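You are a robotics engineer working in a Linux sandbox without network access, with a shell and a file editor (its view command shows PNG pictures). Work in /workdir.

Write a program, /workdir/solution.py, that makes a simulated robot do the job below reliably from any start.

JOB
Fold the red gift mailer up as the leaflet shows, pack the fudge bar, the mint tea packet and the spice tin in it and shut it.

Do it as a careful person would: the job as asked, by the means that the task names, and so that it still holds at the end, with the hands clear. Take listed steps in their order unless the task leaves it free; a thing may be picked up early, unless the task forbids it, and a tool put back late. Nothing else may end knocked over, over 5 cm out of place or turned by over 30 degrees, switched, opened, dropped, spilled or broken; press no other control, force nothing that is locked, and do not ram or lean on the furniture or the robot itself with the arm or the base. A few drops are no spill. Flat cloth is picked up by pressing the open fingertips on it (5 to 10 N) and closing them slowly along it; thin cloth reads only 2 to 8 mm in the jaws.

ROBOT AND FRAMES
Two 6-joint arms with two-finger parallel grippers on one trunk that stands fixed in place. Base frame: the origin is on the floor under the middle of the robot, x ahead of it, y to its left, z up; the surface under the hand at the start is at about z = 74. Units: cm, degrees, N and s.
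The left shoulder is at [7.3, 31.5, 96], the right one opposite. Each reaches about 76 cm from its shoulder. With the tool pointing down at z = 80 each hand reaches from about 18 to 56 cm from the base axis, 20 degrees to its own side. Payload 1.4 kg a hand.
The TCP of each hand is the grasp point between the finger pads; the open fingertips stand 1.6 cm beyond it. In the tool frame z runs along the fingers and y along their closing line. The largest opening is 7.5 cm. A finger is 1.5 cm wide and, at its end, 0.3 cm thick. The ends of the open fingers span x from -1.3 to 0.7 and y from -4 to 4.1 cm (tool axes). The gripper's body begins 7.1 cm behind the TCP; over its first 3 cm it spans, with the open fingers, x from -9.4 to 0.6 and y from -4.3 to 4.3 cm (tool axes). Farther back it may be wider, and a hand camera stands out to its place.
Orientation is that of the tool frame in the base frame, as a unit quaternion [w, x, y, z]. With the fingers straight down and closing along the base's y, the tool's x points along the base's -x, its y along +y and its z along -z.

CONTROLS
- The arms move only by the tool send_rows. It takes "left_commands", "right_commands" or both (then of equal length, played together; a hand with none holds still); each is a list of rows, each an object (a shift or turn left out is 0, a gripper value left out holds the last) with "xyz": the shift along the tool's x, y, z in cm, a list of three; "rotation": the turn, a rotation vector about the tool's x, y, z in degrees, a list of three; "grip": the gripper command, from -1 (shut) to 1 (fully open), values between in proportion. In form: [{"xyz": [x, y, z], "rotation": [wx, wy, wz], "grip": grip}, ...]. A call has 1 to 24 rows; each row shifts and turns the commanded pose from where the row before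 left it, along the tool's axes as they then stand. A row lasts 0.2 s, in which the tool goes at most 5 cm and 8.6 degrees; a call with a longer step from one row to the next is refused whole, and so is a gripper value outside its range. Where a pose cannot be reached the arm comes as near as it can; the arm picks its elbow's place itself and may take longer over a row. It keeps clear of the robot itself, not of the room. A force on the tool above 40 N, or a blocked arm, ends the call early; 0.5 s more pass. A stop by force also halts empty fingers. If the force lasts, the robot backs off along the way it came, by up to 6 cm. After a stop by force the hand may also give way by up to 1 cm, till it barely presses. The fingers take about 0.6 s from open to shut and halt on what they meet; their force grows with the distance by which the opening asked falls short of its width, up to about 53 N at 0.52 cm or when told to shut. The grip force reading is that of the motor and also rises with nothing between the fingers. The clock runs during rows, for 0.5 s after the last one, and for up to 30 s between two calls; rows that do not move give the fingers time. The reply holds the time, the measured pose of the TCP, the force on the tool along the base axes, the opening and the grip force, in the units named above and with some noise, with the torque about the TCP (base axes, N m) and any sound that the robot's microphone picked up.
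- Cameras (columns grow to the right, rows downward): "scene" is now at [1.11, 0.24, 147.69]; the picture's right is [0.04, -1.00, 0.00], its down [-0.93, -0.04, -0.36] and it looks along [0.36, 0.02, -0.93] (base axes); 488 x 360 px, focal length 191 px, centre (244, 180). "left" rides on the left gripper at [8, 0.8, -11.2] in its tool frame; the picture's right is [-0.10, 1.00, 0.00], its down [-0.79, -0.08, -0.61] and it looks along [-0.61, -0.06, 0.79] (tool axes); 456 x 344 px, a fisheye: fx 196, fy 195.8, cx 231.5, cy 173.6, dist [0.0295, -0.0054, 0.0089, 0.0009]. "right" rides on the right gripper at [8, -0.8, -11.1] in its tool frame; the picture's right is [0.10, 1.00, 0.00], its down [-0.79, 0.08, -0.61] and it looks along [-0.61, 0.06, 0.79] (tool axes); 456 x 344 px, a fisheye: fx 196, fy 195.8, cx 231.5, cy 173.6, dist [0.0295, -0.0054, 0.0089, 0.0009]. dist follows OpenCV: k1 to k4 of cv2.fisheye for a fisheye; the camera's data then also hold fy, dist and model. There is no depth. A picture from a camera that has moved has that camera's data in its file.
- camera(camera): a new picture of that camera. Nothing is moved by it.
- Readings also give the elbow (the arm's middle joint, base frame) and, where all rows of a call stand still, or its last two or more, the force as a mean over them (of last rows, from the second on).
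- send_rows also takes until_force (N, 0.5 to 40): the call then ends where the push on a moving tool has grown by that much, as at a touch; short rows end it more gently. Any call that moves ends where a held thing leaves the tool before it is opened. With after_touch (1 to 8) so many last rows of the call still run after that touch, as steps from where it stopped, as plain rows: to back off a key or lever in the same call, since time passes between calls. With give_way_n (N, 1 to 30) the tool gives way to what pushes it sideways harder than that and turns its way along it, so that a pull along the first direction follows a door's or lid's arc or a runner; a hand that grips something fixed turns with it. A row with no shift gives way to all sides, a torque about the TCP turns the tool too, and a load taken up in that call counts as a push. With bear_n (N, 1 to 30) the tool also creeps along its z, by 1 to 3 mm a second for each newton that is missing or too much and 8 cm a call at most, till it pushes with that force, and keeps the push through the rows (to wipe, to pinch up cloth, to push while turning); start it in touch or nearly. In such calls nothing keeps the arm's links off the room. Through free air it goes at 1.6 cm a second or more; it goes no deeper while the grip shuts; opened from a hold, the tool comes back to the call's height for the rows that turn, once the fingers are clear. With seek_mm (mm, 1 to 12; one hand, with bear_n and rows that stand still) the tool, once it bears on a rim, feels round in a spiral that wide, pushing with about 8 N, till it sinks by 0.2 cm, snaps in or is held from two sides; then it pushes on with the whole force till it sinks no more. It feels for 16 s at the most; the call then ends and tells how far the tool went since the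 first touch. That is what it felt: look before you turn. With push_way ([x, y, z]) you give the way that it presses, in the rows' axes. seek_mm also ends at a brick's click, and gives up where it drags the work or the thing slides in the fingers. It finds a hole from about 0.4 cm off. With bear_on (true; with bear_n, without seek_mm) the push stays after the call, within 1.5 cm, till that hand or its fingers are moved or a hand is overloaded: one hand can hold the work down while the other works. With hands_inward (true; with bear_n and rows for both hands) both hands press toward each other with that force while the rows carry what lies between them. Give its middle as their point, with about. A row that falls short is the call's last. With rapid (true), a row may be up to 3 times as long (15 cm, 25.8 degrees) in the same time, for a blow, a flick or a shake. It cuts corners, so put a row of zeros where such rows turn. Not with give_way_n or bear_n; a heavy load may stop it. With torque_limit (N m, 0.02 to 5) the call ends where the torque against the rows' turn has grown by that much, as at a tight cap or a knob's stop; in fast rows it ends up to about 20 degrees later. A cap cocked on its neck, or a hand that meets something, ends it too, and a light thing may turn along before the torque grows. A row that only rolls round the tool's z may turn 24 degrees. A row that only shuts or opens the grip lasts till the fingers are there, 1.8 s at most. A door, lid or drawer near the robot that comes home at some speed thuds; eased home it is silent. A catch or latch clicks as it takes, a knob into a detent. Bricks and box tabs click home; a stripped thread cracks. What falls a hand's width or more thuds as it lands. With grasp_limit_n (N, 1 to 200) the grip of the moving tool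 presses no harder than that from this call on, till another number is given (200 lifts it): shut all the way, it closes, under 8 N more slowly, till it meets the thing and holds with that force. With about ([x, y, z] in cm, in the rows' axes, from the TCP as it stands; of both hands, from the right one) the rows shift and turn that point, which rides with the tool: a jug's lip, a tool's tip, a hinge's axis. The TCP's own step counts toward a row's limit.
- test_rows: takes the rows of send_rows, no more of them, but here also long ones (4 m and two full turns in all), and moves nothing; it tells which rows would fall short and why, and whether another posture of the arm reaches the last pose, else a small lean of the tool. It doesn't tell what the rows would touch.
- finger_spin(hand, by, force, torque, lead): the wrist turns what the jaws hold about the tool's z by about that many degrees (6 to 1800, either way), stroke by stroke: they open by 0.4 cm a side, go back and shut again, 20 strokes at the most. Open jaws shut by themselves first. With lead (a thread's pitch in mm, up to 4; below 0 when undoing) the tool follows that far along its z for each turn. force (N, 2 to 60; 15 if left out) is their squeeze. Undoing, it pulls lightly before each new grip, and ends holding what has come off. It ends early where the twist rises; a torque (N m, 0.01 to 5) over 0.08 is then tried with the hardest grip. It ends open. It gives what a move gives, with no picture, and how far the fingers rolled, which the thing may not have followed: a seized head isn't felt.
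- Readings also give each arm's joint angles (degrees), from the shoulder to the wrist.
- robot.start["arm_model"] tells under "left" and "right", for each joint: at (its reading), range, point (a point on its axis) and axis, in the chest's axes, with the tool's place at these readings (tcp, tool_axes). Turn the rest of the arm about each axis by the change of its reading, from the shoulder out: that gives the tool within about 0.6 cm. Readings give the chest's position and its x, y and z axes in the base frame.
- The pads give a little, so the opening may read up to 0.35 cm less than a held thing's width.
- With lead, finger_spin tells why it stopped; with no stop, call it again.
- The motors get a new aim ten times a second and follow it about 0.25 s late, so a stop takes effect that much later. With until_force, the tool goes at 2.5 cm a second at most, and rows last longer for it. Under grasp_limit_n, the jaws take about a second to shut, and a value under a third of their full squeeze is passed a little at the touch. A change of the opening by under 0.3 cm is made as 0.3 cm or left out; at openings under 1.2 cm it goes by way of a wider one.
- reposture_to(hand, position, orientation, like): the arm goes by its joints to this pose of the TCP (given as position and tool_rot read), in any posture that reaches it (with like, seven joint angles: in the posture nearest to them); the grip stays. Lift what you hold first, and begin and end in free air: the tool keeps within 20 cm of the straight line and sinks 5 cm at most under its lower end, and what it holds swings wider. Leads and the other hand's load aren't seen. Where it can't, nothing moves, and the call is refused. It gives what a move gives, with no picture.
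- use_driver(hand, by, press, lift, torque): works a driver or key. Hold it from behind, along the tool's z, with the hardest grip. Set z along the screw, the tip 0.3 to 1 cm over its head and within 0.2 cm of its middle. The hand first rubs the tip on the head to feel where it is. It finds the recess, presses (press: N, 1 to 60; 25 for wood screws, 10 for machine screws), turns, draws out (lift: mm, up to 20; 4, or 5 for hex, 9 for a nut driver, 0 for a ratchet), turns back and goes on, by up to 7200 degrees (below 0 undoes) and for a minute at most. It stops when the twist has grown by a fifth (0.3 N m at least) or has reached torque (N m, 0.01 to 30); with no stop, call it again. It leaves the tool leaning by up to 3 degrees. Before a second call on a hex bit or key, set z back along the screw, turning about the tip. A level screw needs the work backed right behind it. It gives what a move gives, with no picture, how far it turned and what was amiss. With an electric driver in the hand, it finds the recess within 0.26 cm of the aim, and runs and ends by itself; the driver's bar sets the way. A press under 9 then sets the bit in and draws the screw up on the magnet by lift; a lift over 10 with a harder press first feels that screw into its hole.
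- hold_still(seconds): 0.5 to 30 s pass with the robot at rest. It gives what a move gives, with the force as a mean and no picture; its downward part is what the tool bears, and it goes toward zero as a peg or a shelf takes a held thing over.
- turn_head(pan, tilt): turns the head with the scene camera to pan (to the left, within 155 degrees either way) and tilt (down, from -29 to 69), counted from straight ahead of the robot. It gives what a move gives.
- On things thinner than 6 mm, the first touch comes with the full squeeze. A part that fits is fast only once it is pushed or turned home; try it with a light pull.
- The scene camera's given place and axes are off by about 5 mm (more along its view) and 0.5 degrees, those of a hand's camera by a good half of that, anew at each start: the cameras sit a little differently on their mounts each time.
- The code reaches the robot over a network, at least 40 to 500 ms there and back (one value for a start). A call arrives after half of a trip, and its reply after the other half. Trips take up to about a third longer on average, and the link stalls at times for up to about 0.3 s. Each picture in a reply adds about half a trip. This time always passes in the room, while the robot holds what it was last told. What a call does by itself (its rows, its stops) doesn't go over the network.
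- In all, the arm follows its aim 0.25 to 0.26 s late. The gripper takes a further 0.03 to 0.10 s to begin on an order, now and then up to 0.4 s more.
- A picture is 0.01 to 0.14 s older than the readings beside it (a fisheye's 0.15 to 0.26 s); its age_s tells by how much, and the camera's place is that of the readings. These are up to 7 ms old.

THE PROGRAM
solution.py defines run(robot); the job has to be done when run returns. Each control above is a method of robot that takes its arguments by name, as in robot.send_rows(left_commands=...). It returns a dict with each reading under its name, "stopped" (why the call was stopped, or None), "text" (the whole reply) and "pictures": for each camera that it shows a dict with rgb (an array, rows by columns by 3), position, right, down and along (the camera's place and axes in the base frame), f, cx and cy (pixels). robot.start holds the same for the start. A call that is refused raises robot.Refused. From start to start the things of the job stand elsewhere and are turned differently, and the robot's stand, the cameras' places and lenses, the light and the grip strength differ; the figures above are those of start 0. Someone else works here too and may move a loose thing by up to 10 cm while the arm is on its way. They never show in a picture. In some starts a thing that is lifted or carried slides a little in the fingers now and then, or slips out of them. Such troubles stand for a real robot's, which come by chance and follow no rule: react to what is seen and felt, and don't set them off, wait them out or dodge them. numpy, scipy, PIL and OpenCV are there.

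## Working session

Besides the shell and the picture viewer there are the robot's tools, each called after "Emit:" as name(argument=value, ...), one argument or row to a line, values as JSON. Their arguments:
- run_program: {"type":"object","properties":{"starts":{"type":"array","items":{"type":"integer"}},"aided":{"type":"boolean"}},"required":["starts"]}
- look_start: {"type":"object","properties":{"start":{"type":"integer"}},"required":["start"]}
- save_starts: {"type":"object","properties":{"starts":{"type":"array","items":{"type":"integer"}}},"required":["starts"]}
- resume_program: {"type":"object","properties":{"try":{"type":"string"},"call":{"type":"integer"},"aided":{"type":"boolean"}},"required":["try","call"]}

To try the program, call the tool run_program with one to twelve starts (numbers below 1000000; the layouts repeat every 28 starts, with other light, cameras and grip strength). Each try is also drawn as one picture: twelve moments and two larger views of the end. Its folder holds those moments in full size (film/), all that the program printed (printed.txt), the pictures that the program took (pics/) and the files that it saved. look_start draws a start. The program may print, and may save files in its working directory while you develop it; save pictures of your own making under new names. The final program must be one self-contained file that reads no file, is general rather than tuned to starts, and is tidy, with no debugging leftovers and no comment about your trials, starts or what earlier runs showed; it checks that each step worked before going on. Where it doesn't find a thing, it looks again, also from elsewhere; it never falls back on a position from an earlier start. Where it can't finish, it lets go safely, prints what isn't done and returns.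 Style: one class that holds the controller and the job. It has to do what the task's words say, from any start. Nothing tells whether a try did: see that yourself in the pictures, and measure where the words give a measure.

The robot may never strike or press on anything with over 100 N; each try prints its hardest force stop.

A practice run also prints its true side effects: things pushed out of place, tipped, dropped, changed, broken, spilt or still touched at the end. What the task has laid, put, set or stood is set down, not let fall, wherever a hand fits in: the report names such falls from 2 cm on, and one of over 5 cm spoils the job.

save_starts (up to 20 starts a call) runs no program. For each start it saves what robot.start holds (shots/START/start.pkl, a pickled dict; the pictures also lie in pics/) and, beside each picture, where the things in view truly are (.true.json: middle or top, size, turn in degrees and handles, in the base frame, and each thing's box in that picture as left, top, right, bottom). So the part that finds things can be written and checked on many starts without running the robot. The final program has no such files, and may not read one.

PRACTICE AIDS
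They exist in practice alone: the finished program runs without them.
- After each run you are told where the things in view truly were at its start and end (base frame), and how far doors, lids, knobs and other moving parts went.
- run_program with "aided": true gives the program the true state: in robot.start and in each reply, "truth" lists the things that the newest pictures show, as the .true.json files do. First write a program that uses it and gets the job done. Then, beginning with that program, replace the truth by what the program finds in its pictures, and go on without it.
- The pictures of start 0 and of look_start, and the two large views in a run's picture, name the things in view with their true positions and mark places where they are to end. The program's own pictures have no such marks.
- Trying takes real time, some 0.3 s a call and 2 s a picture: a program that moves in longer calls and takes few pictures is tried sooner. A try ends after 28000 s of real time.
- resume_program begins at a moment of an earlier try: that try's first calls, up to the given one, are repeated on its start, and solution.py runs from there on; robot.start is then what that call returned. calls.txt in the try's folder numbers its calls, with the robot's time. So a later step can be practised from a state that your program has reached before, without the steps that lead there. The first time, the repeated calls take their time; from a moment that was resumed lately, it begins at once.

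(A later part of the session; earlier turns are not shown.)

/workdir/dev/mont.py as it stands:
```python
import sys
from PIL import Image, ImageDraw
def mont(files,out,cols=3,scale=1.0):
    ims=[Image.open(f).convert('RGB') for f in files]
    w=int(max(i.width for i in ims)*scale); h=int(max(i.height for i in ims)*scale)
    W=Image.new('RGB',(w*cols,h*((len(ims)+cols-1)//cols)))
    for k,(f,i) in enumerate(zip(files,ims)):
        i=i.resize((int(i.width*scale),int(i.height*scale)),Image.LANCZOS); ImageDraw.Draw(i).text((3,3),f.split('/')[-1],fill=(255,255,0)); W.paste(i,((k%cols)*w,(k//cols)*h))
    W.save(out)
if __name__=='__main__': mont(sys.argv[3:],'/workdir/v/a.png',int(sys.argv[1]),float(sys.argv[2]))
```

```bash
cd /workdir; cat src/40_fold.py
```

```text
    # ---------------------------------------------------------------- holding and lifting panels

    def hold(self, hand, x, y, rot, grip=-1, force=21.):
        """Pins the mailer to the table with the fingertips, no harder than the soft arm can bear."""
        self.travel(hand, dict(at=(x, y, self.headroom()), rot=rot), offset=NOSE, grip=grip)
        q = self.route(hand, [self.placed(hand, dict(at=(x, y, 0)))], NOSE)[-1][0]
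        force = min(force, 11.8 / np.linalg.norm(self.compliance(hand, q, NOSE)[2]))
        self.work(hand, dict(at=(x, y, 1.2)), dict(at=(x, y, .3), pace=.5), dict(push=(0, 0, -force)), offset=NOSE)
        self.pinned[hand] = -force * UP, NOSE
        self.expect_tip(0, 0)
        before = self.x[:2].copy()
        self.look(1.5)
        self.log(f'hold {force:.0f}', hand, NOSE)
        if np.linalg.norm(self.x[:2] - before) > 2.5:
            raise Trouble('the blank has moved')

    def headroom(self):
        """The height at which the fingers pass over the base, which the lid's weight may tip up."""
        return 14. if self.angle('front') > 45 else 9.

    def unhold(self, hand):
        self.pinned.pop(hand, None)
        x, y, _ = self.local(hand, NOSE)
        self.work(hand, dict(at=(x, y, .5)), dict(at=(x, y, self.headroom())), offset=NOSE)
        self.expect_tip(8, .85 * self.angle('back') * (self.angle('back') < 45))

    def wait(self, seconds):
        self.note(self.robot.hold_still(seconds=seconds))

    def urge(self, hand, stop, offset, most, step=2.):
        """Pushes harder and harder, up to some force, while a stiff crease keeps the finger short of a stop."""
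        way = unit(stop['push'])
        for force in np.arange(np.linalg.norm(stop['push']), most, step):
            if (stop['at'] - self.local(hand, offset)) @ way > .15:
                self.work(hand, dict(stop, push=force * way, rows=3), offset=offset)

    def review(self, name, rest):
        """Aims farther next time if a crease was bent, but sprang back to less than it should rest at."""
        short = rest - self.angle(name)
        self.beyond[name] += np.clip(short / .62, 0, 9) * (short < 35)

    def check(self, hand, offset, most):
        """Raises Trouble if card keeps a finger more than some cm from where it was sent."""
        offset = np.asarray(offset) * [1, SIDE[hand], 1]
        p, rot = self.chain(hand, self.goal[hand])[:2]
        if np.linalg.norm(p + rot @ offset - self.point(hand, offset)) > most:
            raise Trouble(f'the {hand} hand is caught')

    def seat(self, hand, edge, outward, rot, offset, force):
        """Sets a fingertip on the table and presses it on a flat panel's edge, to lift that by friction."""
        start = edge + .9 * outward
        self.travel(hand, dict(at=start + [0, 0, 5], rot=rot), offset=offset, grip=1)
        self.work(hand, dict(at=start + [0, 0, .8]), dict(at=start, pace=.4), dict(push=(0, 0, -5), rows=2),
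                  dict(at=edge, push=-3 * outward - 4 * UP, rows=3), dict(push=-force * outward - 6 * UP, rows=3),
                  dict(push=-force * outward, rows=2), offset=offset)
        self.log('seated', hand, offset)

    def hook_stop(self, edge, axes, side, moment, reach, depth, tilt):
        """Where a finger goes to bear on the far edge of a panel that turns about x: on its pad, or, steeper, its tip.

        side is 1 for a panel behind its crease and -1 for one in front, reach its length and tilt the pad's lean.
        """
        along = side * axes[:, 1]
        slope = np.degrees(np.arctan2(along[2], side * along[1])) % 360
        if 85 - tilt < slope < 300:
            return dict(at=edge - depth * along, push=moment / (reach - depth) * axes[:, 2], pace=1.2)
        down, rise = np.array([0, -side * np.tan(np.radians(tilt)), -1]), np.radians(tilt + 5)
        force = moment / reach / np.sin(np.radians(slope) + rise) + np.interp(slope, (20, 55), (2.5, 0)) * (moment > 0)
        return dict(at=edge + down * np.clip(edge[2] - .1, 0, depth), pace=1,
                    push=min(force, 7) * np.array([0, -side * np.cos(rise), np.sin(rise)]))

    # ---------------------------------------------------------------- front and back walls

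    def wing_stop(self, back, load=1., tip=0., moment=22.):
        """The stop that holds the back wall at an angle by the root of a wing, with the base tipped forward."""
        edge, axes = bent('lid', (9.9, 22.85, 0), back=back, lid=self.angle('lid') + 9 * load)
        pivot, tipped = np.array([0, -5.65, 0]), about((1, 0, 0), tip)
        depth = np.interp(tip, (0, 10), (2, 3))
        stop = self.hook_stop(pivot + tipped @ (edge - pivot), tipped @ axes, 1, moment * load, 17.4, depth, 5)
        return dict(stop, rot=about(UP, -np.interp(stop['at'][1], (10, 21), (0, 20))) @ aim(0, 40, 5))

    def hook_wing(self, hand):
        stop = self.wing_stop(self.angle('back'), 0)
        behind = stop['at'] + [.8, 2, 0]
        self.travel(hand, dict(at=behind + [6, -1, 3], rot=stop['rot']), offset=FAR_PAD, grip=1)
        self.work(hand, dict(at=behind, pace=1.2), stop, dict(push=(0, np.interp(self.angle('back'), (10, 40), (-3, -1)), 0), rows=2),
                  offset=FAR_PAD)

    def leave_wing(self, hand, stops):
        """Lets the lid back along some stops, and draws the hand off to the side."""
        stops = [dict(stop, push=(0, 0, 0), pace=2) for stop in stops]
        last = stops[-1]['at']
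        self.work(hand, *stops, dict(at=last + [1, 1.5, 0]), dict(at=last + [11, 1.5, 3]), offset=FAR_PAD)

    def crease_back(self, hand, force=6.):
        """Lifts the lid by friction on a wing's edge, so that its creases keep a bend."""
        self.hold(OTHER[hand], 0, -2.5, aim(0, 35))
        edge, outward = np.array([10.2, 22.66, 0]), heading(70.3)
        self.seat(hand, edge, outward, about(UP, -20) @ aim(0, 40, 5), FAR_PAD, force)
        stops = []
        for angle in (2, 5, 9, 14, 20, 26, 32, 38, 44):
            at, axes = bent('lid', edge, back=angle, lid=min(.4 * angle, 9))
            inward = min(force, 1.3 / np.tan(np.radians(max(angle - 6, 1))))
            stops.append(dict(at=at, push=1.3 * bent('back', edge, back=1.1 * angle)[1][:, 2] - inward * unit(at * [0, 1, 1] + [6, -5.65, 0]),
                              pace=.7))
        self.work(hand, *stops, offset=FAR_PAD)
        self.log('lifted', hand, FAR_PAD)
        self.wait(3)
        at = self.local(hand, FAR_PAD)
        self.work(hand, dict(at=at + [0, 1, 0]), dict(at=at + [4, 2, 0]), dict(at=at + [12, 0, 2]), offset=FAR_PAD)
        self.expect(7, back=13, lid=0)
        self.look()
        self.unhold(OTHER[hand])

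    def crease_front(self, hand):
        """Pins the front wall and tips the rest of the blank up, so that the front crease keeps a bend."""
        self.hold(OTHER[hand], 0, -7.8, aim(0, 25))
        back = self.angle('back')
        self.hook_wing(hand)
        stages = (back + 2, 0), (20, 0), (30, 0), (37, 6), (42, 13), (46, 21), (50, 29), (52, 37), (52, 44)
        self.work(hand, *[self.wing_stop(angle, 1, tip, 18) for angle, tip in stages], offset=FAR_PAD)
        self.log('tipped', hand, FAR_PAD)
        self.wait(4)
        self.work(hand, self.wing_stop(30, .5, 22, 16), offset=FAR_PAD)
        self.unhold(OTHER[hand])
        self.leave_wing(hand, [self.wing_stop(angle, 0, tip) for angle, tip in ((24, 12), (18, 5), (15, 0))])
        self.expect(9, front=16)
        self.expect(6, back=max(back, 15))
        self.look(2)

    def front_stop(self, angle, moment=22.):
        edge, axes = bent('front', (4, -12.95, 0), front=angle)
        tilt, depth = np.interp(angle, (25, 70), (3, 12)), np.clip(edge[2] - .4, .3, 1.7)
        return dict(self.hook_stop(edge, axes, -1, moment, 7.3, depth, tilt), rot=about(UP, tilt - 12) @ aim(0, 25, -tilt))

    def fold_front(self, hand):
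        """Sweeps the front wall well past upright, since it springs back."""
        self.hold(OTHER[hand], 4, 3.6, aim(0, 35, 8))
        start, target = self.angle('front'), 138 + self.beyond['front']
        if start < 8:
            return self.unhold(OTHER[hand])
        first = self.front_stop(start, 0)
        self.travel(hand, dict(first, at=(23, -6, 12)), dict(first, at=first['at'] + [0, -.3, 6]), offset=NEAR_PAD, grip=1)
        self.work(hand, dict(at=first['at'] + [0, -1.2, 2.5]), dict(at=first['at'] + [0, -1.2, 0], pace=1), dict(first, pace=.6),
                  dict(push=(0, 3, 0), rows=2),
                  *[self.front_stop(angle) for angle in np.linspace(start + 5, target, 14)], offset=NEAR_PAD)
        self.urge(hand, self.front_stop(target), NEAR_PAD, 9)
        self.log('over', hand, NEAR_PAD)
        self.wait(8)
        self.log('held', hand, NEAR_PAD)
        stops = [self.front_stop(angle, 0) for angle in np.linspace(target, 55, 6)]
        self.work(hand, *stops, dict(at=stops[-1]['at'] + [3, -1, 7]), dict(at=(20, -10, 14)), offset=NEAR_PAD)
        self.expect(8, front=78)
        self.look()
        self.review('front', 80)
        self.unhold(OTHER[hand])

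    def sweep_wing(self, hand, target):
        start = self.angle('back')
        self.hook_wing(hand)
        self.work(hand, self.wing_stop(start + 3), *[self.wing_stop(angle) for angle in np.linspace(start + 14, target, 10)],
                  offset=FAR_PAD)
        self.log('swept', hand, FAR_PAD)

    def raise_back(self, hand, target=72):
        """Sweeps the back wall up by a wing, as far as the lid keeps clear of a hand on the base."""
        self.hold(OTHER[hand], 4, -1.5, aim(0, 35))
        self.sweep_wing(hand, target)
        self.wait(3)
        self.leave_wing(hand, [self.wing_stop(angle, 0) for angle in np.linspace(target, .5 * target, 6)])
        self.expect(9, back=32)
        self.expect(4, lid=self.angle('lid'))
        self.look()
        self.unhold(OTHER[hand])

    def back_stop(self, angle, moment=24.):
        at, axes = bent('back', (7, 11.7, -.3), back=angle)
        return dict(at=at, push=moment / 6 * axes[:, 2], pace=1)

    def fold_back(self, hand):
        """Sweeps the back wall over by a wing, then slides down onto the wall itself and presses it nearly flat."""
        self.hold(OTHER[hand], 20.6, 0, aim(-90), grip=.2, force=26)
        self.hooked, target = hand, 155 + self.beyond['back']
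        self.sweep_wing(hand, 130)
        at, axes = bent('lid', (7, 19, -.3), back=132, lid=self.angle('lid') + 9)
        self.work(hand, dict(self.wing_stop(130), pad=NOSE), dict(at=at, push=1.8 * axes[:, 2], pace=1), self.back_stop(134),
                  offset=FAR_PAD)
        self.log('slid', hand, NOSE)
        self.work(hand, *[self.back_stop(angle) for angle in np.linspace(140, target, 4)], offset=NOSE)
        self.log('over', hand, NOSE)
        self.urge(hand, self.back_stop(target), NOSE, 22)
        self.log(f'urged {np.linalg.norm(self.force[hand]):.0f}', hand, NOSE)
        self.wait(8)
        stops = [dict(self.back_stop(angle, 0), rot=aim(0, 45, lean)) for angle, lean in ((145, 5), (130, 8), (115, 15))]
        self.work(hand, *stops, dict(self.back_stop(115), at=stops[-1]['at'] + [4, 0, 0], push=(0, 0, 0)), offset=NOSE)
        self.log('back', hand, NOSE)
        self.work(hand, dict(at=(17, 5, 7)), dict(at=(22, 3, 10), rot=aim(0, 40)), offset=NOSE)
        self.expect(8, back=92)
        self.expect(4, lid=0)
        self.expect(6, front=self.angle('front') + 5)
        for side in HANDS:
            self.expect(15, side, back_ear=-22)
        self.look(1)
        self.review('back', 92)
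        self.unhold(OTHER[hand])

    # ---------------------------------------------------------------- ears and sides

    def take_front(self, hand, force=14.):
        """Holds the mailer by its front wall, upright and pressed on the table, and draws it to the best place."""
        if self.front_holder == hand:
            return
        self.free_hands()
        rot = aim(0, 38, self.angle('front') - 87 if self.done else -3)
        self.travel(hand, dict(at=(18, -6, 14), rot=rot), grip=.2)
        self.look(1)
        y = bent('front', (0, -11.5, 0), front=self.angle('front'))[0][1]
        upright = y if self.done else -5.9
        self.work(hand, dict(at=(4, y, 9.5)), dict(at=(3.2, y, 4.2), pace=1.2), dict(at=(3.2, upright, 4.2), pace=.5))
        self.set_grip(hand, -1, grasp_limit_n=200)
        self.front_holder = hand
        if np.abs(self.x[:2] - BOX_PLACE).max() > 1 or abs(np.cos(self.x[5])) > .04:
            self.x[[0, 1, 5]] = *BOX_PLACE, -np.pi / 2
            self.work(hand, dict(at=(3.2, upright, 4.2), rot=rot, pace=.7))
        self.work(hand, dict(push=(0, 0, -force)))
        self.pinned[hand] = -force * UP, TIP
        self.expect(3, front=self.angle('front') if self.done else 87)
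        self.look(1)
        self.log(f"front held {self.reading[hand + '_gripper_width']}", hand)

    def leave_front(self):
        hand, self.front_holder = self.front_holder, None
        self.pinned.pop(hand, None)
        x, y, z = self.local(hand)
        self.work(hand, dict(at=(x, y, z)))
        self.set_grip(hand, .2)
        self.work(hand, dict(at=(x + 1, y - .5, 9.5)), dict(at=(18, y, 14)))

    def free_hands(self):
        if self.front_holder:
            self.leave_front()
        self.park(*HANDS)

    def ear_stop(self, wall, angle, load=1.):
        """The finger bears low on the ear, where it bends the wall least."""
        side, height = -1 if wall == 'front' else 1, 1.3
        at, axes = bent(wall + '_ear', (13, side * (5.65 + height), -.6), **{wall: self.angle(wall), wall + '_ear': angle})
        yaw = np.interp(angle, (60, 150), (0, -25) if wall == 'back' else (0, -6))
        push = np.interp(angle, (80, 130), (2.4, 1.8)) * (axes[:, 2] + np.interp(angle, (50, 110), (.1, -.3)) * UP)
        return dict(at=at, rot=about(UP, yaw) @ aim(-90, 60), push=load * push, pace=1)

    def lean_back(self, hand):
        """Leans the back wall outward a little, so that its ears don't drag on the flat sides."""
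        self.travel(hand, dict(at=(18, 0, 9), rot=about(UP, -50) @ aim(-90, 58)), grip=-1)
        self.work(hand, dict(at=(7, 1.5, 6)), dict(at=(7, 6.6, 5.3), pace=1), dict(at=(7, 2, 6)), dict(at=(20, 1, 9)))
        self.expect(6, back=min(self.angle('back') - 8, 80))
        self.look()

    def fold_ear(self, hand, wall):
        """Pokes an ear round, well into the box, since it springs back."""
        self.take_front(OTHER[hand])
        if wall == 'back' and self.angle('back') > 84:
            self.lean_back(hand)
        name = f'{hand} {wall} ear'
        start, target = self.angle(name), 156 + min(self.beyond[name], 14)
        first = self.ear_stop(wall, start - 8, 0)
        first['at'] += [0, (-1 if wall == 'front' else 1) * (1.5 - 1.5 * np.sin(np.radians(min(start, 0)))), 0]
        self.travel(hand, dict(first, at=first['at'] + [7, 0, 3]), grip=-1)
        stops = [self.ear_stop(wall, angle) for angle in np.linspace(start, target - 12, 10)]
        self.work(hand, dict(first, pace=1.5), *stops[:6])
        if np.linalg.norm(stops[5]['at'] - self.local(hand)) > 2.2:
            self.work(hand, dict(at=self.local(hand) + [9, 0, 2]))
            self.expect(4, back=self.angle('back') + 8 * (wall == 'back'))
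            return self.look()
        self.work(hand, *stops[6:])
        self.urge(hand, self.ear_stop(wall, target, .6), TIP, 4, .5)
        self.log('over', hand)
        self.wait(6)
        self.log('held', hand)
        stops = [dict(self.ear_stop(wall, angle, 0), pace=2) for angle in np.linspace(target - 20, 75, 4)]
        self.work(hand, *stops, dict(at=stops[-1]['at'] + [9, 0, 3]))
        self.expect(6, hand, **{wall + '_ear': 93})
        if wall == 'back' and not self.done:
            self.expect(5, back=self.angle('back') - 3)
        self.look()
        self.review(name, 92)

    def crease_side(self, hand, target=57., force=7., y=-3.):
        """Lifts a side's far edge by friction, so that it stays high enough for a finger to get under."""
        def stop(angle, along, across):
            at, axes = bent('inner', (24.2, y, .1), top=.27 * angle, inner=.73 * angle)
            return dict(at=at, rot=aim(-90, 9, -angle / 4), push=across * axes[:, 2] - along * axes[:, 0], pace=.6)

        pad = np.array([.1, -3.75, 1.6])
        self.seat(hand, np.array([24.2, y, 0]), np.array([1, 0, 0]), aim(-90, 9), pad, force)
        self.work(hand, *[stop(angle, np.interp(angle, (20, 55), (force, 3)), 1.9) for angle in np.linspace(4, target, 9)], offset=pad)
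        self.log('lifted', hand, pad)
        self.wait(3)
        self.work(hand, *[dict(stop(angle, 0, 0), pace=1.5) for angle in (.7 * target, .4 * target)], offset=pad)
        self.work(hand, dict(at=self.local(hand, pad) + [8, 0, 1]), dict(at=(33, y, 8)), offset=pad)
        self.expect(10, hand, inner=20)
        self.expect(2, hand, top=0, outer=0)
        self.look()

    def open_wing(self, hand):
        """Pushes a wing backward, out of the way of the rising side."""
        def stop(angle):
            at, _ = bent('wing', (13, 19, .7), back=self.angle('back'), lid=min(self.angle('lid'), 0), wing=angle)
            return dict(at=at, rot=about(UP, -5) @ aim(-120, 68), pace=1)

        first = stop(max(self.angle(hand + ' wing'), 5) + 25)
        self.travel(hand, dict(first, at=first['at'] + [9, -1, 0]), grip=-1)
        self.work(hand, dict(first, pace=2), stop(0), dict(stop(-28), push=(0, 1, 0)))
        self.log('opened', hand)
        self.work(hand, stop(0), dict(at=first['at'] + [9, 0, 0]))
        self.expect(7, hand, wing=-8)
        self.expect(3, lid=self.angle('lid') - 2)
        self.look()

    def straighten_back(self, hand):
        """Pushes the back wall upright again from under the wing; its crease's friction keeps it there."""
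        behind = bent('back', (0, 9.1, -2.2), back=max(self.angle('back'), 65))[0][1]
        last = dict(at=np.array([7.6, 6.4, 3.3]), push=np.array([0, -1.5, 0]), pace=.7)
        self.travel(hand, dict(at=(17, 1, 7), rot=about(UP, 2) @ aim(-90, 73)), grip=-1)
        self.work(hand, dict(at=(11.5, behind, 3.7), pace=1.5), dict(at=(7.6, behind, 3.3), pace=1.5), last)
        self.urge(hand, last, TIP, 4, 1)
        self.log('straight', hand)
        self.work(hand, dict(at=(7.6, 8, 3.3)), dict(at=(11.5, 8, 3.7)), dict(at=(20, -1, 8)))
        self.expect(5, back=88)
        self.look()

    def roll_side(self, hand, y=-2.3):
        """Raises an outer wall, then rolls its inner wall over between the fingers and squeezes it home."""
        def under(outer, radius):
            at, axes = bent('outer', (9.33 + radius, y, -.2), outer=outer)
            return dict(at=at, push=14 / radius * axes[:, 2], pace=.9)

        def over(roll, top, radius, lean, width=0.):
            way, face = heading(90 + roll)[[0, 2, 1]], heading(roll)[[0, 2, 1]]
            at = np.array([9.33, y, 7.45]) + .68 * heading(90 + top)[[0, 2, 1]] + radius * way + CARD / 2 * face
            width = max(width, (9.55 - at[0]) / np.cos(np.radians(lean)))
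            return dict(at=at, rot=aim(-90, lean, -21), pad=np.array([0, width / 2, 1.6]), pace=.7,
                        push=-face * np.interp(roll, (10, 35), (2, 15 / (radius + .6))) * [roll < 90, 0, 1])

        self.travel(hand, dict(at=(29, y, 3), rot=aim(-90, 55, -20)), grip=-1)
        self.work(hand, dict(at=(25, y, .9)), dict(at=(19, y, 1.1), pace=1.5))
        self.log('under', hand)
        self.work(hand, *[under(*stage) for stage in ((25, 8), (38, 6.5), (50, 6), (62, 6), (75, 6), (87, 6.5))])
        self.log('up', hand)
        self.check(hand, TIP, 1)
        last = TIP
        for stage in ((8, 0, 1.5, 55, 3), (35, 20, 1.6, 50, 3.5), (55, 38, 1.6, 42, 3.5), (75, 55, 1.6, 32, 3.5),
                      (100, 75, 1.7, 20), (120, 85, 2.2, 12), (135, 88, 3.5, 8), (150, 88, 4.5, 3, 3.3)):
            stop = over(*stage)
            self.work(hand, stop, offset=last)
            last = stop['pad']
            self.log(f"{stage[0]} {self.reading[hand + '_gripper_width']}", hand, last)
            self.check(hand, last, 2)
        self.work(hand, dict(at=(8.2, -1.3, 1.1), rot=aim(-90, 0, -21), pace=.6))
        self.set_grip(hand, -1, grasp_limit_n=30)
        self.work(hand, dict(at=(8.6, -1.3, 1.1), rows=6))
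        self.log(f"squeezed {self.reading[hand + '_gripper_width']}", hand)

    def latch_side(self, hand, clicks):
        """Pinches a rolled side, which brings its tabs over their slots, and draws it down till they click."""
        grasp = dict(at=(8.8, -1.3, 3.6), rot=aim(-90, 0, -21))
        self.set_grip(hand, -.3)
        self.work(hand, dict(grasp, pace=1.5))
        self.set_grip(hand, -1, grasp_limit_n=5)
        self.wait(1)
        for force in (8, 14, 20, 24, 28):
            if self.clicks < clicks + 2 and self.local(hand)[2] > 1.8:
                self.work(hand, dict(grasp, push=-force * UP, rows=3))
        self.log(f"drawn {np.linalg.norm(self.force[hand]):.0f} {self.reading[hand + '_gripper_width']}", hand)
        self.work(hand, dict(at=self.local(hand), rows=2))
        x = self.local(hand)[0] + .1
        self.set_grip(hand, -.3, grasp_limit_n=200)
        self.work(hand, dict(at=(x, -1.3, 9.5)), dict(at=(x + 1, -1.5, 11)), dict(at=(22, -4, 13)))
        if self.clicks > clicks:
            self.done.add(hand)
            self.expect(.5, hand, outer=89.7, top=80.5, inner=99, front_ear=89.5, back_ear=89.5)
            self.expect(1, front=89.5, back=89.5)
        else:
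            self.expect(8, hand, outer=88, top=65, inner=112)
        self.look()
```

```bash
cd /workdir; cat src/10_arm.py src/30_start.py
```

```text
    # ---------------------------------------------------------------- arms

    def chain(self, hand, q):
        """Tool position and axes, and the joints' points and axes, at joint angles q."""
        arm = self.arms[hand]
        rot, shift, points, axes = np.eye(3), np.zeros(3), np.empty((6, 3)), np.empty((6, 3))
        for i in range(6):
            points[i], axes[i] = rot @ arm['points'][i] + shift, rot @ arm['axes'][i]
            rot = rot @ turn(arm['axes'][i] * (q[i] - arm['at'][i]))
            shift = points[i] - rot @ arm['points'][i]
        return rot @ arm['tcp'] + shift, rot @ arm['tool'], points, axes

    def solve(self, hand, position, rot, q):
        """Joint angles near q for a tool pose, and how far they miss it."""
        limits = self.arms[hand]['limits']
        for _ in range(40):
            p, r, points, axes = self.chain(hand, q)
            miss = np.r_[position - p, 20 * turn_of(rot @ r.T)]
            if np.abs(miss).max() < 3e-3:
                break
            jac = np.hstack([cross(axes, p - points), 20 * axes])
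            step = np.linalg.solve(jac @ jac.T + .5 * np.eye(6), jac @ miss)
            q = np.clip(q + step * min(1, .4 / np.abs(step).max()), limits[:, 0] + .01, limits[:, 1] - .01)
        return q, np.abs(miss).max()

    def note(self, reply):
        self.reading = reply
        self.clicks += str(reply.get('heard')).count('click')

    def read_pose(self, hand):
        w, x, y, z = self.reading[hand + '_tool_rot']
        return np.array(self.reading[hand + '_position'], float), Rotation.from_quat([x, y, z, w]).as_matrix()

    def read_joints(self, hand):
        return self.solve(hand, *self.read_pose(hand), np.radians(self.reading[hand + '_joint angles'])[JOINTS])[0]

    def weight(self, hand, q):
        """The torque of the arm's own weight on its joints."""
        p, rot, points, axes = self.chain(hand, q)
        masses = [(points[1:3].mean(0), 14, 1), (points[2:4].mean(0), 10, 2), (points[3:5].mean(0), 4, 3),
                  (p + rot @ [-3, 0, -12], 10, 5)]
        return sum((np.arange(6) <= last) * cross(axes, at - points)[:, 2] * -weight for at, weight, last in masses)

    def compliance(self, hand, q, offset):
        """How many cm a tool point yields to each newton on it."""
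        p, rot, points, axes = self.chain(hand, q)
        levers = cross(axes, p + rot @ offset - points)
        return levers.T * (1 / STIFFNESS + GIVE) @ levers

    def bend(self, hand, q):
        """What backlash and the arm's own weight add to the joint angles that the motors read."""
        return GIVE * (self.weight(hand, q) - [0, 780, 440, 37, 0, 0]) - BACKLASH * self.last_way[hand]

    def joint_error(self, hand, q):
        return self.x[OFFSET[hand]] + self.drift[hand] + self.bend(hand, q)

    def joints(self, hand):
        q = self.read_joints(hand)
        return q + self.joint_error(hand, q)

    def point(self, hand, offset=TIP):
        """Where a point of the tool truly is."""
        p, rot = self.chain(hand, self.joints(hand))[:2]
        return p + rot @ offset

    def settle(self, hand):
        """Takes the place where the hand is as the start of its next move."""
        self.commanded[hand] = self.read_pose(hand)
        self.goal[hand] = self.joints(hand)
        self.force[hand] = np.zeros(3)

    def anchor(self, hand):
        """After a move that was cut short, makes sure again of the pose that the robot's rows start from."""
        self.unsettled.discard(hand)
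        p, rot = self.commanded[hand]
        x, y, z, w = Rotation.from_matrix(rot).as_quat()
        try:
            self.reading = self.robot.reposture_to(hand=hand, position=p.tolist(), orientation=[w, x, y, z],
                                                   like=list(self.reading[hand + '_joint angles']))
        except self.robot.Refused:
            self.unsettled.add(hand)

    def route(self, hand, stops, offset=TIP, pace=2.5, grip=None):
        """Rows (joints, grip, force, offset) that lead a tool point straight through stops in the base frame.

        A stop may give: at (the point's place), rot, grip, push (force on the surroundings), pace (cm a row), rows,
        and pad (a new offset on a finger pad, which the jaws then open or close to).
        """
        q, force, rows = self.goal[hand], self.force[hand], []
        p, rot = self.chain(hand, q)[:2]
        p = p + rot @ offset
        for stop in stops:
            p1, rot1, offset1 = np.asarray(stop.get('at', p), float), stop.get('rot', rot), stop.get('pad', offset)
            force1, swing = np.asarray(stop.get('push', (0, 0, 0)), float), turn_of(rot.T @ rot1)
            length = max(np.linalg.norm(p1 - p) / stop.get('pace', pace), np.degrees(np.linalg.norm(swing)) / 5,
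                         abs(offset1[1] - offset[1]) / .3)
            count = max(stop.get('rows', 1), int(np.ceil(length + np.linalg.norm(force1 - force) / 5 - .05)))
            for t in np.arange(1, count + 1) / count:
                r, point = rot @ turn(swing * t), offset + (offset1 - offset) * t
                q, miss = self.solve(hand, p + (p1 - p) * t - r @ point, r, q)
                if miss > .5:
                    raise Trouble(f'the {hand} hand cannot reach {np.round(p1).tolist()}')
                jaws = min(abs(point[1]) / 1.875 - 1, 1) if 'pad' in stop else stop.get('grip', grip)
                rows.append((q, jaws, force + (force1 - force) * t, point))
            p, rot, force, offset = p1, rot1, force1, offset1
        return rows

    def command(self, hand, q, force, offset):
        """The pose to ask for, so that the arm stands at q and exerts a force despite its errors and softness."""
        self.last_way[hand] = np.clip(self.last_way[hand] + (q - self.goal[hand]) / np.radians(.15), -1, 1)
        self.goal[hand], self.force[hand] = q, force
        p, rot, points, axes = self.chain(hand, q)
        torque = cross(axes, p + rot @ offset - points) @ force
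        friction = FRICTION + LOAD_FRICTION * np.abs(self.weight(hand, q) - torque) / STIFFNESS
        q = q - self.joint_error(hand, q) + SAG + friction * self.last_way[hand] + torque * (1 / STIFFNESS + GIVE)
        limits = self.arms[hand]['limits']
        return self.chain(hand, np.clip(q, limits[:, 0] + .01, limits[:, 1] - .01))[:2]

    def play(self, routes, **options):
        """Runs routes of one or both hands in step."""
        targets = []
        for i in range(max(len(rows) for rows in routes.values())):
            rows = {hand: rows[min(i, len(rows) - 1)] for hand, rows in routes.items()}
            targets.append({hand: (*self.command(hand, q, force, offset), grip) for hand, (q, grip, force, offset) in rows.items()})
        self.send(targets, **options)

    def send(self, targets, carrying=False, **options):
        """Commands poses and grips in turn. Card that slips from between the fingers doesn't end the move."""
        while targets:
            commands, reached = {hand + '_commands': [] for hand in targets[0]}, [0]
            while len(reached) <= 24 and reached[-1] < len(targets):
                target = targets[reached[-1]]
                steps = {hand: (self.commanded[hand][1].T @ (p - self.commanded[hand][0]), turn_of(self.commanded[hand][1].T @ rot))
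                         for hand, (p, rot, _) in target.items()}
                parts = 1 + int(max(max(np.linalg.norm(shift) / 4.9, np.degrees(np.linalg.norm(swing)) / 8.4)
                                    for shift, swing in steps.values()))
                for hand, (shift, swing) in steps.items():
                    row = {'xyz': (shift / parts).tolist(), 'rotation': np.degrees(swing / parts).tolist()}
                    if target[hand][2] is not None:
                        row['grip'] = float(np.clip(target[hand][2], -1, 1))
                    commands[hand + '_commands'].append(row)
                    p, rot = self.commanded[hand]
                    self.commanded[hand] = p + rot @ shift / parts, rot @ turn(swing / parts)
                reached.append(reached[-1] + (parts == 1))
            self.note(self.robot.send_rows(**commands, **options))
            short = next((f'{key}: {note}' for key, note in self.reading.items() if 'out of reach' in key), '')
            stopped = self.reading['stopped'] or short
            row = re.search(r'row (\d+)', stopped)
            row = min(int(row[1]), len(reached) - 1) if row else len(reached) - 1
            if stopped:
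                self.unsettled.update(targets[0])
            if 'left the tool' in stopped and not carrying:
                self.commanded.update({hand: self.read_pose(hand) for hand in targets[0]})
                targets = targets[min(reached[row], len(targets) - 1):]
            elif self.reading['stopped'] or short and row < len(reached) - 1:
                for hand in targets[0]:
                    self.settle(hand)
                raise Trouble(stopped)
            else:
                targets = targets[reached[-1]:]

    def move(self, hand, *stops, offset=TIP, pace=2.5, grip=None, **options):
        """Moves one hand. If the other one pins the mailer, it takes up most of the sideways push."""
        routes, other = {hand: self.route(hand, stops, offset, pace, grip)}, OTHER[hand]
        if other in self.pinned:
            press, point = self.pinned[other]
            routes[other] = [(self.goal[other], None, press - np.clip(.7 * row[2], -4, 4) * [1, 1, 0], point)
                             for row in routes[hand]]
        self.play(routes, **options)

    def set_grip(self, hand, grip, **options):
        self.send([{hand: (*self.commanded[hand], grip)}], **options)

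    def posture(self, hand, at, rot, offset=TIP):
        """Joint angles for a tool pose with the elbow up, or None."""
        p = np.asarray(at, float) - rot @ offset
        wrist = p + rot @ [-4.4, 0, -17] - self.arms[hand]['points'][0]
        for roll in (0, 1.3, -1.3):
            q, miss = self.solve(hand, p, rot, np.array([np.arctan2(wrist[1], wrist[0]), .5, 1.4, .9, 1.57, roll]))
            if miss < .05 and q[2] > .55:
                return q
        return None

    def can_reach(self, hand, at, rot):
        """Whether the fingertips get to a place with room in the joints and clear of the robot's chest."""
        q = self.posture(hand, at, rot, NOSE)
        if q is None or np.abs(self.arms[hand]['limits'] - q[:, None]).min() < .06:
            return False
        p, rot, points, _ = self.chain(hand, q)
        parts = (p + np.vstack(self.hand_hulls(7.5)) @ rot.T, 2.5), (points[3:], 6.5)
        return all(np.linalg.norm(np.maximum(np.abs(part - CHEST[0]) - CHEST[1], 0), axis=1).min() > gap for part, gap in parts)

    def swing(self, hand, goals, grip=None):
        """Rows that take the arm by its joints through postures, in free air."""
        if hand in self.unsettled:
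            self.anchor(hand)
        q, rows = self.goal[hand], []
        for goal in goals:
            poses = [self.chain(hand, q + (goal - q) * t)[:2] for t in np.linspace(0, 1, 6)]
            length = max(max(np.linalg.norm(b[0] - a[0]) / 3.8, np.degrees(np.linalg.norm(turn_of(a[1].T @ b[1]))) / 7)
                         for a, b in zip(poses, poses[1:]))
            count = int(5 * length) + 1
            rows += [(q + (goal - q) * t, grip, np.zeros(3), TIP) for t in np.arange(1, count + 1) / count]
            q = goal
        return rows

    def hand_hulls(self, width):
        """Corner points of the convex parts of a hand in its tool frame."""
        w = width / 2
        finger = np.array([(.8, 0, 1.6), (-.9, 0, 1.6), (.8, .35, 1.6), (-.9, .35, 1.6), (1, .9, -1.3), (-3.4, .9, -1.3),
                           (1.2, 2.4, -5), (1.2, 2.4, -7.2), (1.2, 0, -7.2), (-9.4, 0, -7.2), (-9.4, 2.4, -7.2)]) + [0, w, 0]
        blocks = [((-9.4, 1.2), (-4.3, 4.3), (-10.1, -6.4)), ((-7.6, -1.2), (-3.2, 3.2), (-22, -10)),
                  ((-1.2, 10.3), (-2.4, 2.4), (-15, -10.5))]
        return [finger, finger * [1, -1, 1]] + [np.array([(x, y, z) for x in xs for y in ys for z in zs], float)
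                                                for xs, ys, zs in blocks]

    # ---------------------------------------------------------------- moves in the mailer's frame

    def ground(self):
        """The mailer's frame as it would lie flat on the table."""
        return np.array([*self.x[:2], TABLE]), turn(self.x[5] * UP)

    def placed(self, hand, stop, frame=None):
        """A stop written for the right hand in the mailer's frame, as one for this hand in the base frame."""
        origin, axes = frame or self.ground()
        axes, stop = axes * [SIDE[hand], 1, 1], dict(stop)
        if 'at' in stop:
            stop['at'] = origin + axes @ np.asarray(stop['at'], float)
        if 'rot' in stop:
            stop['rot'] = axes @ stop['rot'] * [1, SIDE[hand], 1]
        if 'push' in stop:
            stop['push'] = axes @ np.asarray(stop['push'], float)
        if 'pad' in stop:
            stop['pad'] = np.asarray(stop['pad']) * [1, SIDE[hand], 1]
        return stop

    def work(self, hand, *stops, offset=TIP, pace=2.5, grip=None, **options):
        offset = np.asarray(offset) * [1, SIDE[hand], 1]
        self.move(hand, *[self.placed(hand, stop) for stop in stops], offset=offset, pace=pace, grip=grip, **options)

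    def local(self, hand, offset=TIP):
        """Where a tool point is in the mailer's frame, mirrored for the left hand."""
        origin, axes = self.ground()
        return (self.point(hand, np.asarray(offset) * [1, SIDE[hand], 1]) - origin) @ axes * [SIDE[hand], 1, 1]

    def reach(self, hand, *stops, offset=TIP, grip=None, **options):
        """Takes a hand by its joints through stops in the base frame."""
        goals = [self.posture(hand, stop['at'], stop['rot'], offset) for stop in stops]
        if any(goal is None for goal in goals):
            raise Trouble(f"the {hand} hand cannot reach {np.round(stops[-1]['at']).tolist()}")
        self.play({hand: self.swing(hand, goals, grip)}, **options)

    def travel(self, hand, *stops, offset=TIP, grip=None, frame=None, **options):
        self.reach(hand, *[self.placed(hand, stop, frame) for stop in stops], offset=np.asarray(offset) * [1, SIDE[hand], 1],
                   grip=grip, **options)

    def square(self, x=0., y=0.):
        """The frame of a mailer that lies at (x, y) with its lid away from the robot."""
        return np.array([x, y, TABLE]), about(UP, -90)

    def park(self, *hands):
        routes = {}
        for hand in hands:
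            stop = self.placed(hand, dict(at=(44, 29, 17), rot=aim(-90, 10, -10)), self.square())
            if np.linalg.norm(self.point(hand) - stop['at']) > 2:
                routes[hand] = self.swing(hand, [self.posture(hand, stop['at'], stop['rot'])], 1)
        if routes:
            self.play(routes)

    # ---------------------------------------------------------------- finding the blank

    def find_blank(self):
        """Finds the flat blank from the head, wherever it lies and however it is turned."""
        view = self.shoot('scene')
        self.x[:2] = 42, 0
        self.x = self.search(view, range(0, 360, 4))
        self.doubt(3)
        result = self.fit([view])
        if result['share'] < .5:
            raise Trouble('the blank is not in sight')
        self.accept([view], result)
        return view

    def calibrate(self):
        """Learns the errors of the arms and the cameras from pictures of the flat blank, which must lie still."""
        self.park(*HANDS)
        self.reading = self.robot.turn_head(pan=0, tilt=60)
        self.find_blank()
        origin, axes = self.frame()
        middle = origin + axes @ [0, 5, 0]
        frame = self.square(np.clip(middle[0] - 4, 35, 38), np.clip(middle[1], -4, 4))
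        views = []
        for hand in HANDS:
            for at, rot in (((8, 6, 10), aim(0, 40, -20)), ((2, 2, 12), aim(0, 15)), ((3, 8, 10), aim(-90, 0, -15)),
                            ((9, 4, 8), aim(-60, 10, 5)), ((8, 4, 9), aim(-150, 25))):
                self.travel(hand, dict(at=at, rot=rot), frame=frame)
                views.append(self.steady_shot(hand))
            self.park(hand)
        views.append(self.find_blank())
        result = self.fit(views, (14, 12, 10, 8, 6, 5, 4, 3, 3, 2, 2, 1.5, 1.5, 1.5), fingers=True)
        self.log(f"calibrated {result['share']:.2f}")
        if result['share'] > .7 and np.abs(self.frame()[0] - origin).max() < 1 and np.abs(self.frame()[1] - axes).max() < .05:
            self.accept(views, result)
            self.survey(views[-1])
            self.blank_place = self.work_place()
```

```bash
cd /workdir; cat src/50_pack.py src/60_shut.py; cat last.sh res.sh dev/build.sh
```

```text
    # ---------------------------------------------------------------- handling the treats

    def locate(self, name):
        """Looks for a treat on the table from the head, then from each hand."""
        for pan in (0, 35, -35):
            self.reading = self.robot.turn_head(pan=pan, tilt=60)
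            place = self.find_treat(self.shoot('scene'), name)
            if place is not None:
                break
        if pan:
            self.reading = self.robot.turn_head(pan=0, tilt=60)
        for hand, x, y in [(hand, x, y) for hand in HANDS for x, y in ((46, 48), (44, 32), (28, 36))]:
            if place is None:
                self.travel(hand, dict(at=(x, y, 18), rot=aim(-70, 5, -15)), frame=self.square())
                place = self.find_treat(self.steady_shot(hand), name, self.point(hand), 12)
                self.park(hand)
        if place is None:
            raise Trouble(f'the {name} is nowhere to be seen')
        self.treats[name] = place

    def steady_shot(self, hand):
        self.set_grip(hand, None)
        return self.shoot(hand)

    def homeward(self, hand, place):
        """Distance and azimuth from a place to an arm's base."""
        way = complex(*(self.arms[hand]['points'][0, :2] - place[:2]))
        return abs(way), np.degrees(np.angle(way))

    def grip_stop(self, place, grasp, height=0.):
        """The stop of the fingertips for a treat at (x, y, yaw)."""
        _, flip, skew, lean = grasp
        return dict(at=np.array([*place[:2], TABLE + height]), rot=leaning(place[2] + flip + skew, lean))

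    def can_grasp(self, place, grasp):
        return all(self.can_reach(grasp[0], **self.grip_stop(place, grasp, height)) for height in (0, 9))

    def choose_grasp(self, name, square):
        """The best grasp (hand, flip, skew, lean) of a treat; square ones alone will do for packing it."""
        place, options = self.treats[name], []
        round_one = name == 'spice tin'
        for hand in HANDS:
            distance, home = self.homeward(hand, place)
            for flip in np.arange(0, 360, 15 if round_one else 180):
                for skew in (0,) if round_one else (0, -8, 8) if square else (0, -8, 8, -16, 16):
                    aside = abs((place[2] + flip + skew - home + 180) % 360 - 180)
                    for lean in (28, 24, 32) if square else (28, 36, 15, 5, -8, -20):
                        cost = .15 * abs(skew) + .05 * abs(lean - 28) + .02 * aside + .1 * distance
                        options += [(cost, (hand, flip, skew, lean))] * bool(aside < 115 and distance < 66)
        return next((grasp for _, grasp in sorted(options) if self.can_grasp(place, grasp)), None)

    def pick(self, name, grasp):
        """Takes a treat gently, after a close look at it. Tells whether the hand has it."""
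        hand = grasp[0]
        self.reach(hand, self.grip_stop(self.treats[name], grasp, 9), offset=NOSE, grip=1)
        for height in (6, 3):
            self.move(hand, self.grip_stop(self.treats[name], grasp, height), offset=NOSE)
            before, place = self.treats[name], self.find_treat(self.steady_shot(hand), name, self.treats[name])
            self.log(f'{name} {np.round(before, 1)} seen {place if place is None else np.round(place, 1)} {self.score:.2f} {grasp[2:]}')
            if place is None or np.linalg.norm(place[:2] - before[:2]) > 3:
                return self.retreat(hand)
            self.treats[name] = np.r_[place[:2], before[2] + (place[2] - before[2] + 90) % 180 - 90]
        place = self.treats[name]
        self.move(hand, self.grip_stop(place, grasp, 2.6), dict(self.grip_stop(place, grasp), pace=.6), dict(push=-2.5 * UP, rows=2),
                  offset=NOSE)
        touch = self.point(hand, NOSE)[2] - TABLE
        if touch < 1.2:
            self.move(hand, dict(self.grip_stop(place, grasp, touch + .35), rows=2), offset=NOSE)
            self.set_grip(hand, -1, grasp_limit_n=4)
            self.wait(1)
            self.log(f"gripped {self.reading[hand + '_gripper_width']} {self.reading[hand + '_finger_force']} {touch:.1f}", hand, NOSE)
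            if self.holds(hand, name):
                return True
        return self.retreat(hand)

    def holds(self, hand, name):
        return -.7 < self.reading[hand + '_gripper_width'] - 2 * TREATS[name][1] < 1.2

    def retreat(self, hand, height=10.):
        """Opens a hand, lifts it straight up and parks it."""
        self.set_grip(hand, 1, grasp_limit_n=200)
        self.move(hand, dict(at=[*self.point(hand, NOSE)[:2], TABLE + height]), offset=NOSE)
        self.park(hand)

    def carry(self, hand, name, *stops):
        """Moves a treat, and tells whether the hand still has it."""
        try:
            self.move(hand, *stops, offset=NOSE, pace=2, carrying=True)
        except Trouble as trouble:
            self.log(str(trouble))
            return False
        return self.holds(hand, name)

    def shift_treat(self, name, grasp, room):
        """Sets a treat down where there is room, lengthwise toward the shoulder."""
        hand, flip, skew, _ = grasp
        others = [place[:2] for other, place in self.treats.items() if other != name]
        spots = [np.array([x, -SIDE[hand] * y]) for x in np.arange(max(self.edge[0] + 8, 36), 55) for y in range(30, 49)]
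        spots.sort(key=lambda spot: .05 * np.linalg.norm(spot - self.treats[name][:2]) + max(8 - room(spot), 0)
                   + sum(2 * max(12 - np.linalg.norm(spot - other), 0) for other in others))
        places = [np.r_[spot, self.homeward(hand, spot)[1] - flip - skew] for spot in spots]
        place = next(place for place in places if self.can_grasp(place, grasp))
        if self.pick(name, grasp):
            if self.carry(hand, name, self.grip_stop(self.treats[name], grasp, 3.5), self.grip_stop(place, grasp, 3.5)):
                self.carry(hand, name, dict(self.grip_stop(place, grasp, .4), pace=.6), dict(push=-1.5 * UP, rows=2))
            self.log('set', hand, NOSE)
            self.retreat(hand, 7)

    def rake(self, name):
        """Draws a far treat toward a shoulder, with the shut fingers over its far edge."""
        place = self.treats[name]
        hand = min(HANDS, key=lambda hand: self.homeward(hand, place))
        distance, home = self.homeward(hand, place)
        depth = min(TREATS[name] / (np.abs(heading(home - place[2])[:2]) + 1e-6))

        def stop(beyond, height):
            return dict(at=np.array([*place[:2], TABLE + height]) - (depth + beyond) * heading(home), rot=rot)

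        for beyond, lean, side in [(beyond, lean, side) for beyond in (3, 2, 1, 0) for lean in (40, 50, 60) for side in (1, -1)]:
            rot = about(heading(home + 90), lean) @ aim(home + 90 * side * SIDE[hand])
            body = stop(beyond, 0)['at'] + np.vstack(self.hand_hulls(0)) @ rot.T
            if self.from_leaflet(body).min() > 1 and all(self.can_reach(hand, **stop(beyond, height)) for height in (1, 5)):
                self.reach(hand, stop(beyond - 6, 10), offset=NOSE, grip=-1)
                self.move(hand, stop(beyond, 4), dict(stop(beyond, .7), pace=.6), dict(stop(51 - distance, .7), pace=1), offset=NOSE)
                self.log(f'raked {beyond} {lean}', hand, NOSE)
                self.move(hand, stop(53 - distance, 3), stop(53 - distance, 11), offset=NOSE)
                return self.park(hand)
        raise Trouble(f'the {name} is out of reach')

    def clear_table(self, goal):
        """Moves the treats that would be in the way to the table's sides."""
        poses = [(complex(*self.x[:2]), self.x[5])] + [push[5:] for push in self.plan_pushes(goal)]
        taken = np.concatenate([place + np.exp(1j * yaw) * self.outline() for place, yaw in poses]
                               + [goal[0] - 1j * np.array([35 - 16j, 35 + 2j, 22 + 24j, -22 + 24j, -35 + 2j, -35 - 16j])])
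        taken = cv2.convexHull(np.column_stack([taken.real, taken.imag]).astype(np.float32))
        for name in TREATS:
            self.locate(name)
        for name in sorted(TREATS, key=lambda name: self.treats[name][0]):
            self.stage(name, lambda at: -cv2.pointPolygonTest(taken, (float(at[0]), float(at[1])), True))

    def stage(self, name, room):
        """Makes sure that a treat lies where there is room and where a square grasp gets it. Gives that grasp."""
        for _ in range(6):
            self.locate(name)
            grasp = self.choose_grasp(name, True)
            if grasp and room(self.treats[name]) > 5:
                return grasp
            grasp = grasp or self.choose_grasp(name, False)
            if grasp:
                self.shift_treat(name, grasp, room)
            else:
                self.rake(name)
        raise Trouble(f'the {name} cannot be moved aside')

    def pack(self, name):
        """Lays a treat in the box."""
        def stop(x, y, z):
            origin, axes = self.ground()
            return dict(at=origin + axes @ [x, y, z], rot=leaning(np.degrees(self.x[5]) - 90, grasp[3]))

        grasp = self.stage(name, lambda at: np.abs(at[1] - self.x[1]) - 17)
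        if not self.pick(name, grasp):
            return
        hand, (x, level) = grasp[0], PACKED_AT[name]
        beside = 22 * np.sign(self.x[1] - self.treats[name][1])
        if not self.carry(hand, name, self.grip_stop(self.treats[name], grasp, 3.5), stop(beside, -1, 3.5)):
            return self.retreat(hand)
        self.look()
        laid = self.carry(hand, name, stop(beside, -1, 9.8), stop(x, -1, 9.8), stop(x, -.5, 8.6), dict(stop(x, .5, level + 2.8), pace=1))
        if laid:
            self.carry(hand, name, dict(stop(x, .5, level + .3), pace=.6), dict(push=-1.5 * UP, rows=2))
        self.log('laid', hand, NOSE)
        self.set_grip(hand, (2 * TREATS[name][1] + .9) / 3.75 - 1, grasp_limit_n=200)
        x, y, z = (self.point(hand, NOSE) - self.ground()[0]) @ self.ground()[1]
        self.move(hand, stop(x, y, max(z, level + 2.5)), stop(x, min(y, -1), 10), stop(beside, -2, 11), offset=NOSE, pace=1.5)
        self.park(hand)
        view = self.look()
        if self.shows_packed(view, name) or laid and self.find_treat(view, name) is None:
            del self.treats[name]

    # ---------------------------------------------------------------- wings, flap and lid

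    def fold_wing(self, hand, target=172):
        """Sweeps a wing round, flat on the lid, since it springs back. The lid gives way forward, then backward."""
        def stop(angle, force=1.3):
            given = max(rest, -14) + 6
            lid = np.interp(angle, (0, 25, 100, 170), (rest + 2, given, given, min(rest, -12) - 8)) if force else rest
            at, axes = bent('wing', (np.interp(angle, (100, 150), (12.3, 13)), 19, -.6), back=self.angle('back'), lid=lid, wing=angle)
            return dict(at=at, rot=about(UP, np.interp(angle, (20, 140), (-5, -44))) @ aim(-120, 68), push=force * axes[:, 2], pace=1)

        self.take_front(OTHER[hand])
        start, rest = self.angle(hand + ' wing'), self.angle('lid')
        first = stop(start - 28, 0)
        self.travel(hand, dict(first, at=first['at'] + [7, 0, 0]), grip=-1)
        self.work(hand, dict(first, pace=1.5), *[stop(angle) for angle in np.linspace(start, target, 12)])
        self.log('over', hand)
        self.wait(5)
        stops = [dict(stop(angle), push=(0, 0, 0), pace=2) for angle in np.linspace(target - 20, 75, 4)]
        self.work(hand, *stops, dict(at=stops[-1]['at'] + [12, -2, 2]))
        self.expect(15, hand, wing=98)
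        self.expect(6, lid=-16)
        self.look()

    def lid_point(self, lean, flap, reach, depth=CARD / 2):
        """A point on the flap (reach above 0) or on the lid, by its distance from their crease, and that panel's axes.

        lean is the lid's angle forward from upright.
        """
        back = self.angle('back')
        return bent('flap' if reach > 0 else 'lid', (3.5, 23.91 + reach, depth), back=back, lid=lean + 90 - back, flap=flap)

    def lid_lean(self):
        return self.angle('back') + self.angle('lid') - 90

    def bend_flap(self, hand, lean=-55., flap=125.):
        """Grips the tuck flap and turns it forward while the lid gives way backward."""
        def stop(lean, flap, reach=3., force=0.):
            normal = self.lid_point(lean, 0, -1)[1]
            return dict(at=self.lid_point(lean, flap, reach)[0], rot=aim(0, 50, min(-lean - flap, -5)), pace=1,
                        push=-force * (normal[:, 2] + .5 * normal[:, 1]))

        self.take_front(OTHER[hand])
        start = self.lid_lean(), self.angle('flap')
        first = stop(*start)
        self.travel(hand, dict(first, at=first['at'] + [17, 0, 2]), grip=.3)
        self.work(hand, dict(first, at=first['at'] + [6, 0, 1.5], pace=2), first)
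        self.set_grip(hand, -1, grasp_limit_n=30)
        self.log(f"flap held {self.reading[hand + '_gripper_width']}", hand)
        self.work(hand, *[stop(*angles, 3, min(i, 3)) for i, angles in enumerate(np.linspace(start, (lean, flap), 9))])
        self.log('bent', hand)
        self.wait(5)
        rest = .62 * (lean + 7), .62 * (flap - 7)
        self.work(hand, *[stop(*angles) for angles in np.linspace((lean, flap), rest, 4)[1:]])
        self.set_grip(hand, 0)
        self.work(hand, dict(at=stop(*rest, 5)['at'] + [15, 0, 0], pace=2))
        self.expect(10, lid=rest[0] + 3, flap=rest[1])
        self.look()

    def straddle(self, lean, flap, tilt, slack, reach, force=0.):
        """The front fingertip on the flap and the other finger behind the lid, with the tool tilted forward."""
        rot = aim(0, 48, -tilt)
        front = self.lid_point(lean, flap, reach, 0)[0]
        crease = self.lid_point(lean, flap, 0, 0)[0]
        depth = max(0, (crease - front) @ heading(90 + tilt)[[2, 0, 1]])
        width = (front - crease) @ rot[:, 1] + depth * np.tan(np.radians(max(lean - tilt, 0))) + slack
        return dict(at=front, rot=rot, pad=np.array([.4, np.clip(width, .3, 7.5) / 2, 1.5]), push=-force * UP, pace=.7)

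    def catch_flap(self, hand):
        """Presses the flap down with one finger, then closes the other on the lid: the two make a wedge in the jaws."""
        lean, flap = self.lid_lean(), self.angle('flap')
        first, low = self.straddle(lean, flap - 20, 0, 3, 5.5), max(.6 * lean, -15)
        self.travel(hand, dict(first, at=first['at'] + [13, 0, 1]), offset=first['pad'], grip=first['pad'][1] / 1.875 - 1)
        last = self.straddle(low + 2, 122, -5, 3, 4.4, 3.5)
        self.work(hand, dict(first, pace=1.5), self.straddle(.7 * lean, flap + 2, -3, 3, 5.2, 1),
                  self.straddle(low, 100, -4, 3, 4.9, 2.5), last, offset=first['pad'])
        self.check(hand, last['pad'], 1.5)
        self.work(hand, self.wedge(-3), offset=last['pad'])
        self.log(f"w {self.reading[hand + '_gripper_width']}", hand, WEDGE)
        self.check(hand, WEDGE, 1.7)

    def wedge(self, lean):
        return dict(self.straddle(lean, 123, max(lean - 33, -8), 0, 3.9, 3.5), pad=WEDGE)

    def shut_lid(self, hand):
        """Leads the wedge down until the flap is behind the front wall, then presses the lid home."""
        for lean in (10, 20, 30, 40, 48, 56, 65):
            stop = self.wedge(lean)
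            self.work(hand, stop, offset=WEDGE)
            self.log(f"w {self.reading[hand + '_gripper_width']}", hand, WEDGE)
            if abs(self.local(hand, WEDGE)[2] - stop['at'][2] - .4) > 1.4:
                raise Trouble('the lid does not follow')
        wide = np.array([.4, -3.5, 1.5])
        self.work(hand, dict(rot=aim(0, 48, -3), pad=wide, push=(0, 0, -2.5), rows=8), offset=WEDGE * [1, -1, 1])
        self.work(hand, *[dict(at=self.lid_point(lean, 100, -4.2, 0)[0], push=(0, 0, -2.5), pace=.6) for lean in (72, 81, 90)],
                  dict(push=(0, 0, -8), rows=6), offset=wide)
        self.log('pressed', hand, wide)
        self.work(hand, dict(at=self.local(hand, wide) + [0, 0, .5]), dict(at=(6, 0, 13), pace=1), dict(at=(20, 0, 14)), offset=wide)
#!/bin/bash
# usage: [G=regex] [R=runprefix] last.sh [cols scale [glob]] : prints out.txt of all runs of the newest call
n=${R:-$(ls /workdir/runs | tail -1 | cut -c1-3)}
for d in /workdir/runs/${n}*; do cd $d; echo "# $(basename $d)"; grep -E "${G:-.}" out.txt > /tmp/o.txt; python3 /workdir/dev/brief.py /tmp/o.txt | cut -c1-${W:-220} | tail -${T:-200}; grep -A30 Traceback printed.txt; done
[ -n "$1" ] && python3 /workdir/dev/mont.py $1 $2 ${3:-p[0-9]*.png}
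exit 0
#!/bin/bash
# usage: res.sh run mark : choose the state for resume_program
cp /workdir/runs/$1/m_$2.pkl /workdir/dev/resume.pkl; python3 -c "
import pickle; print('$1 call',pickle.load(open('/workdir/dev/resume.pkl','rb'))['n'])"
#!/bin/bash
cat /workdir/src/[0-9]*.py > /workdir/dev/sol.py
```

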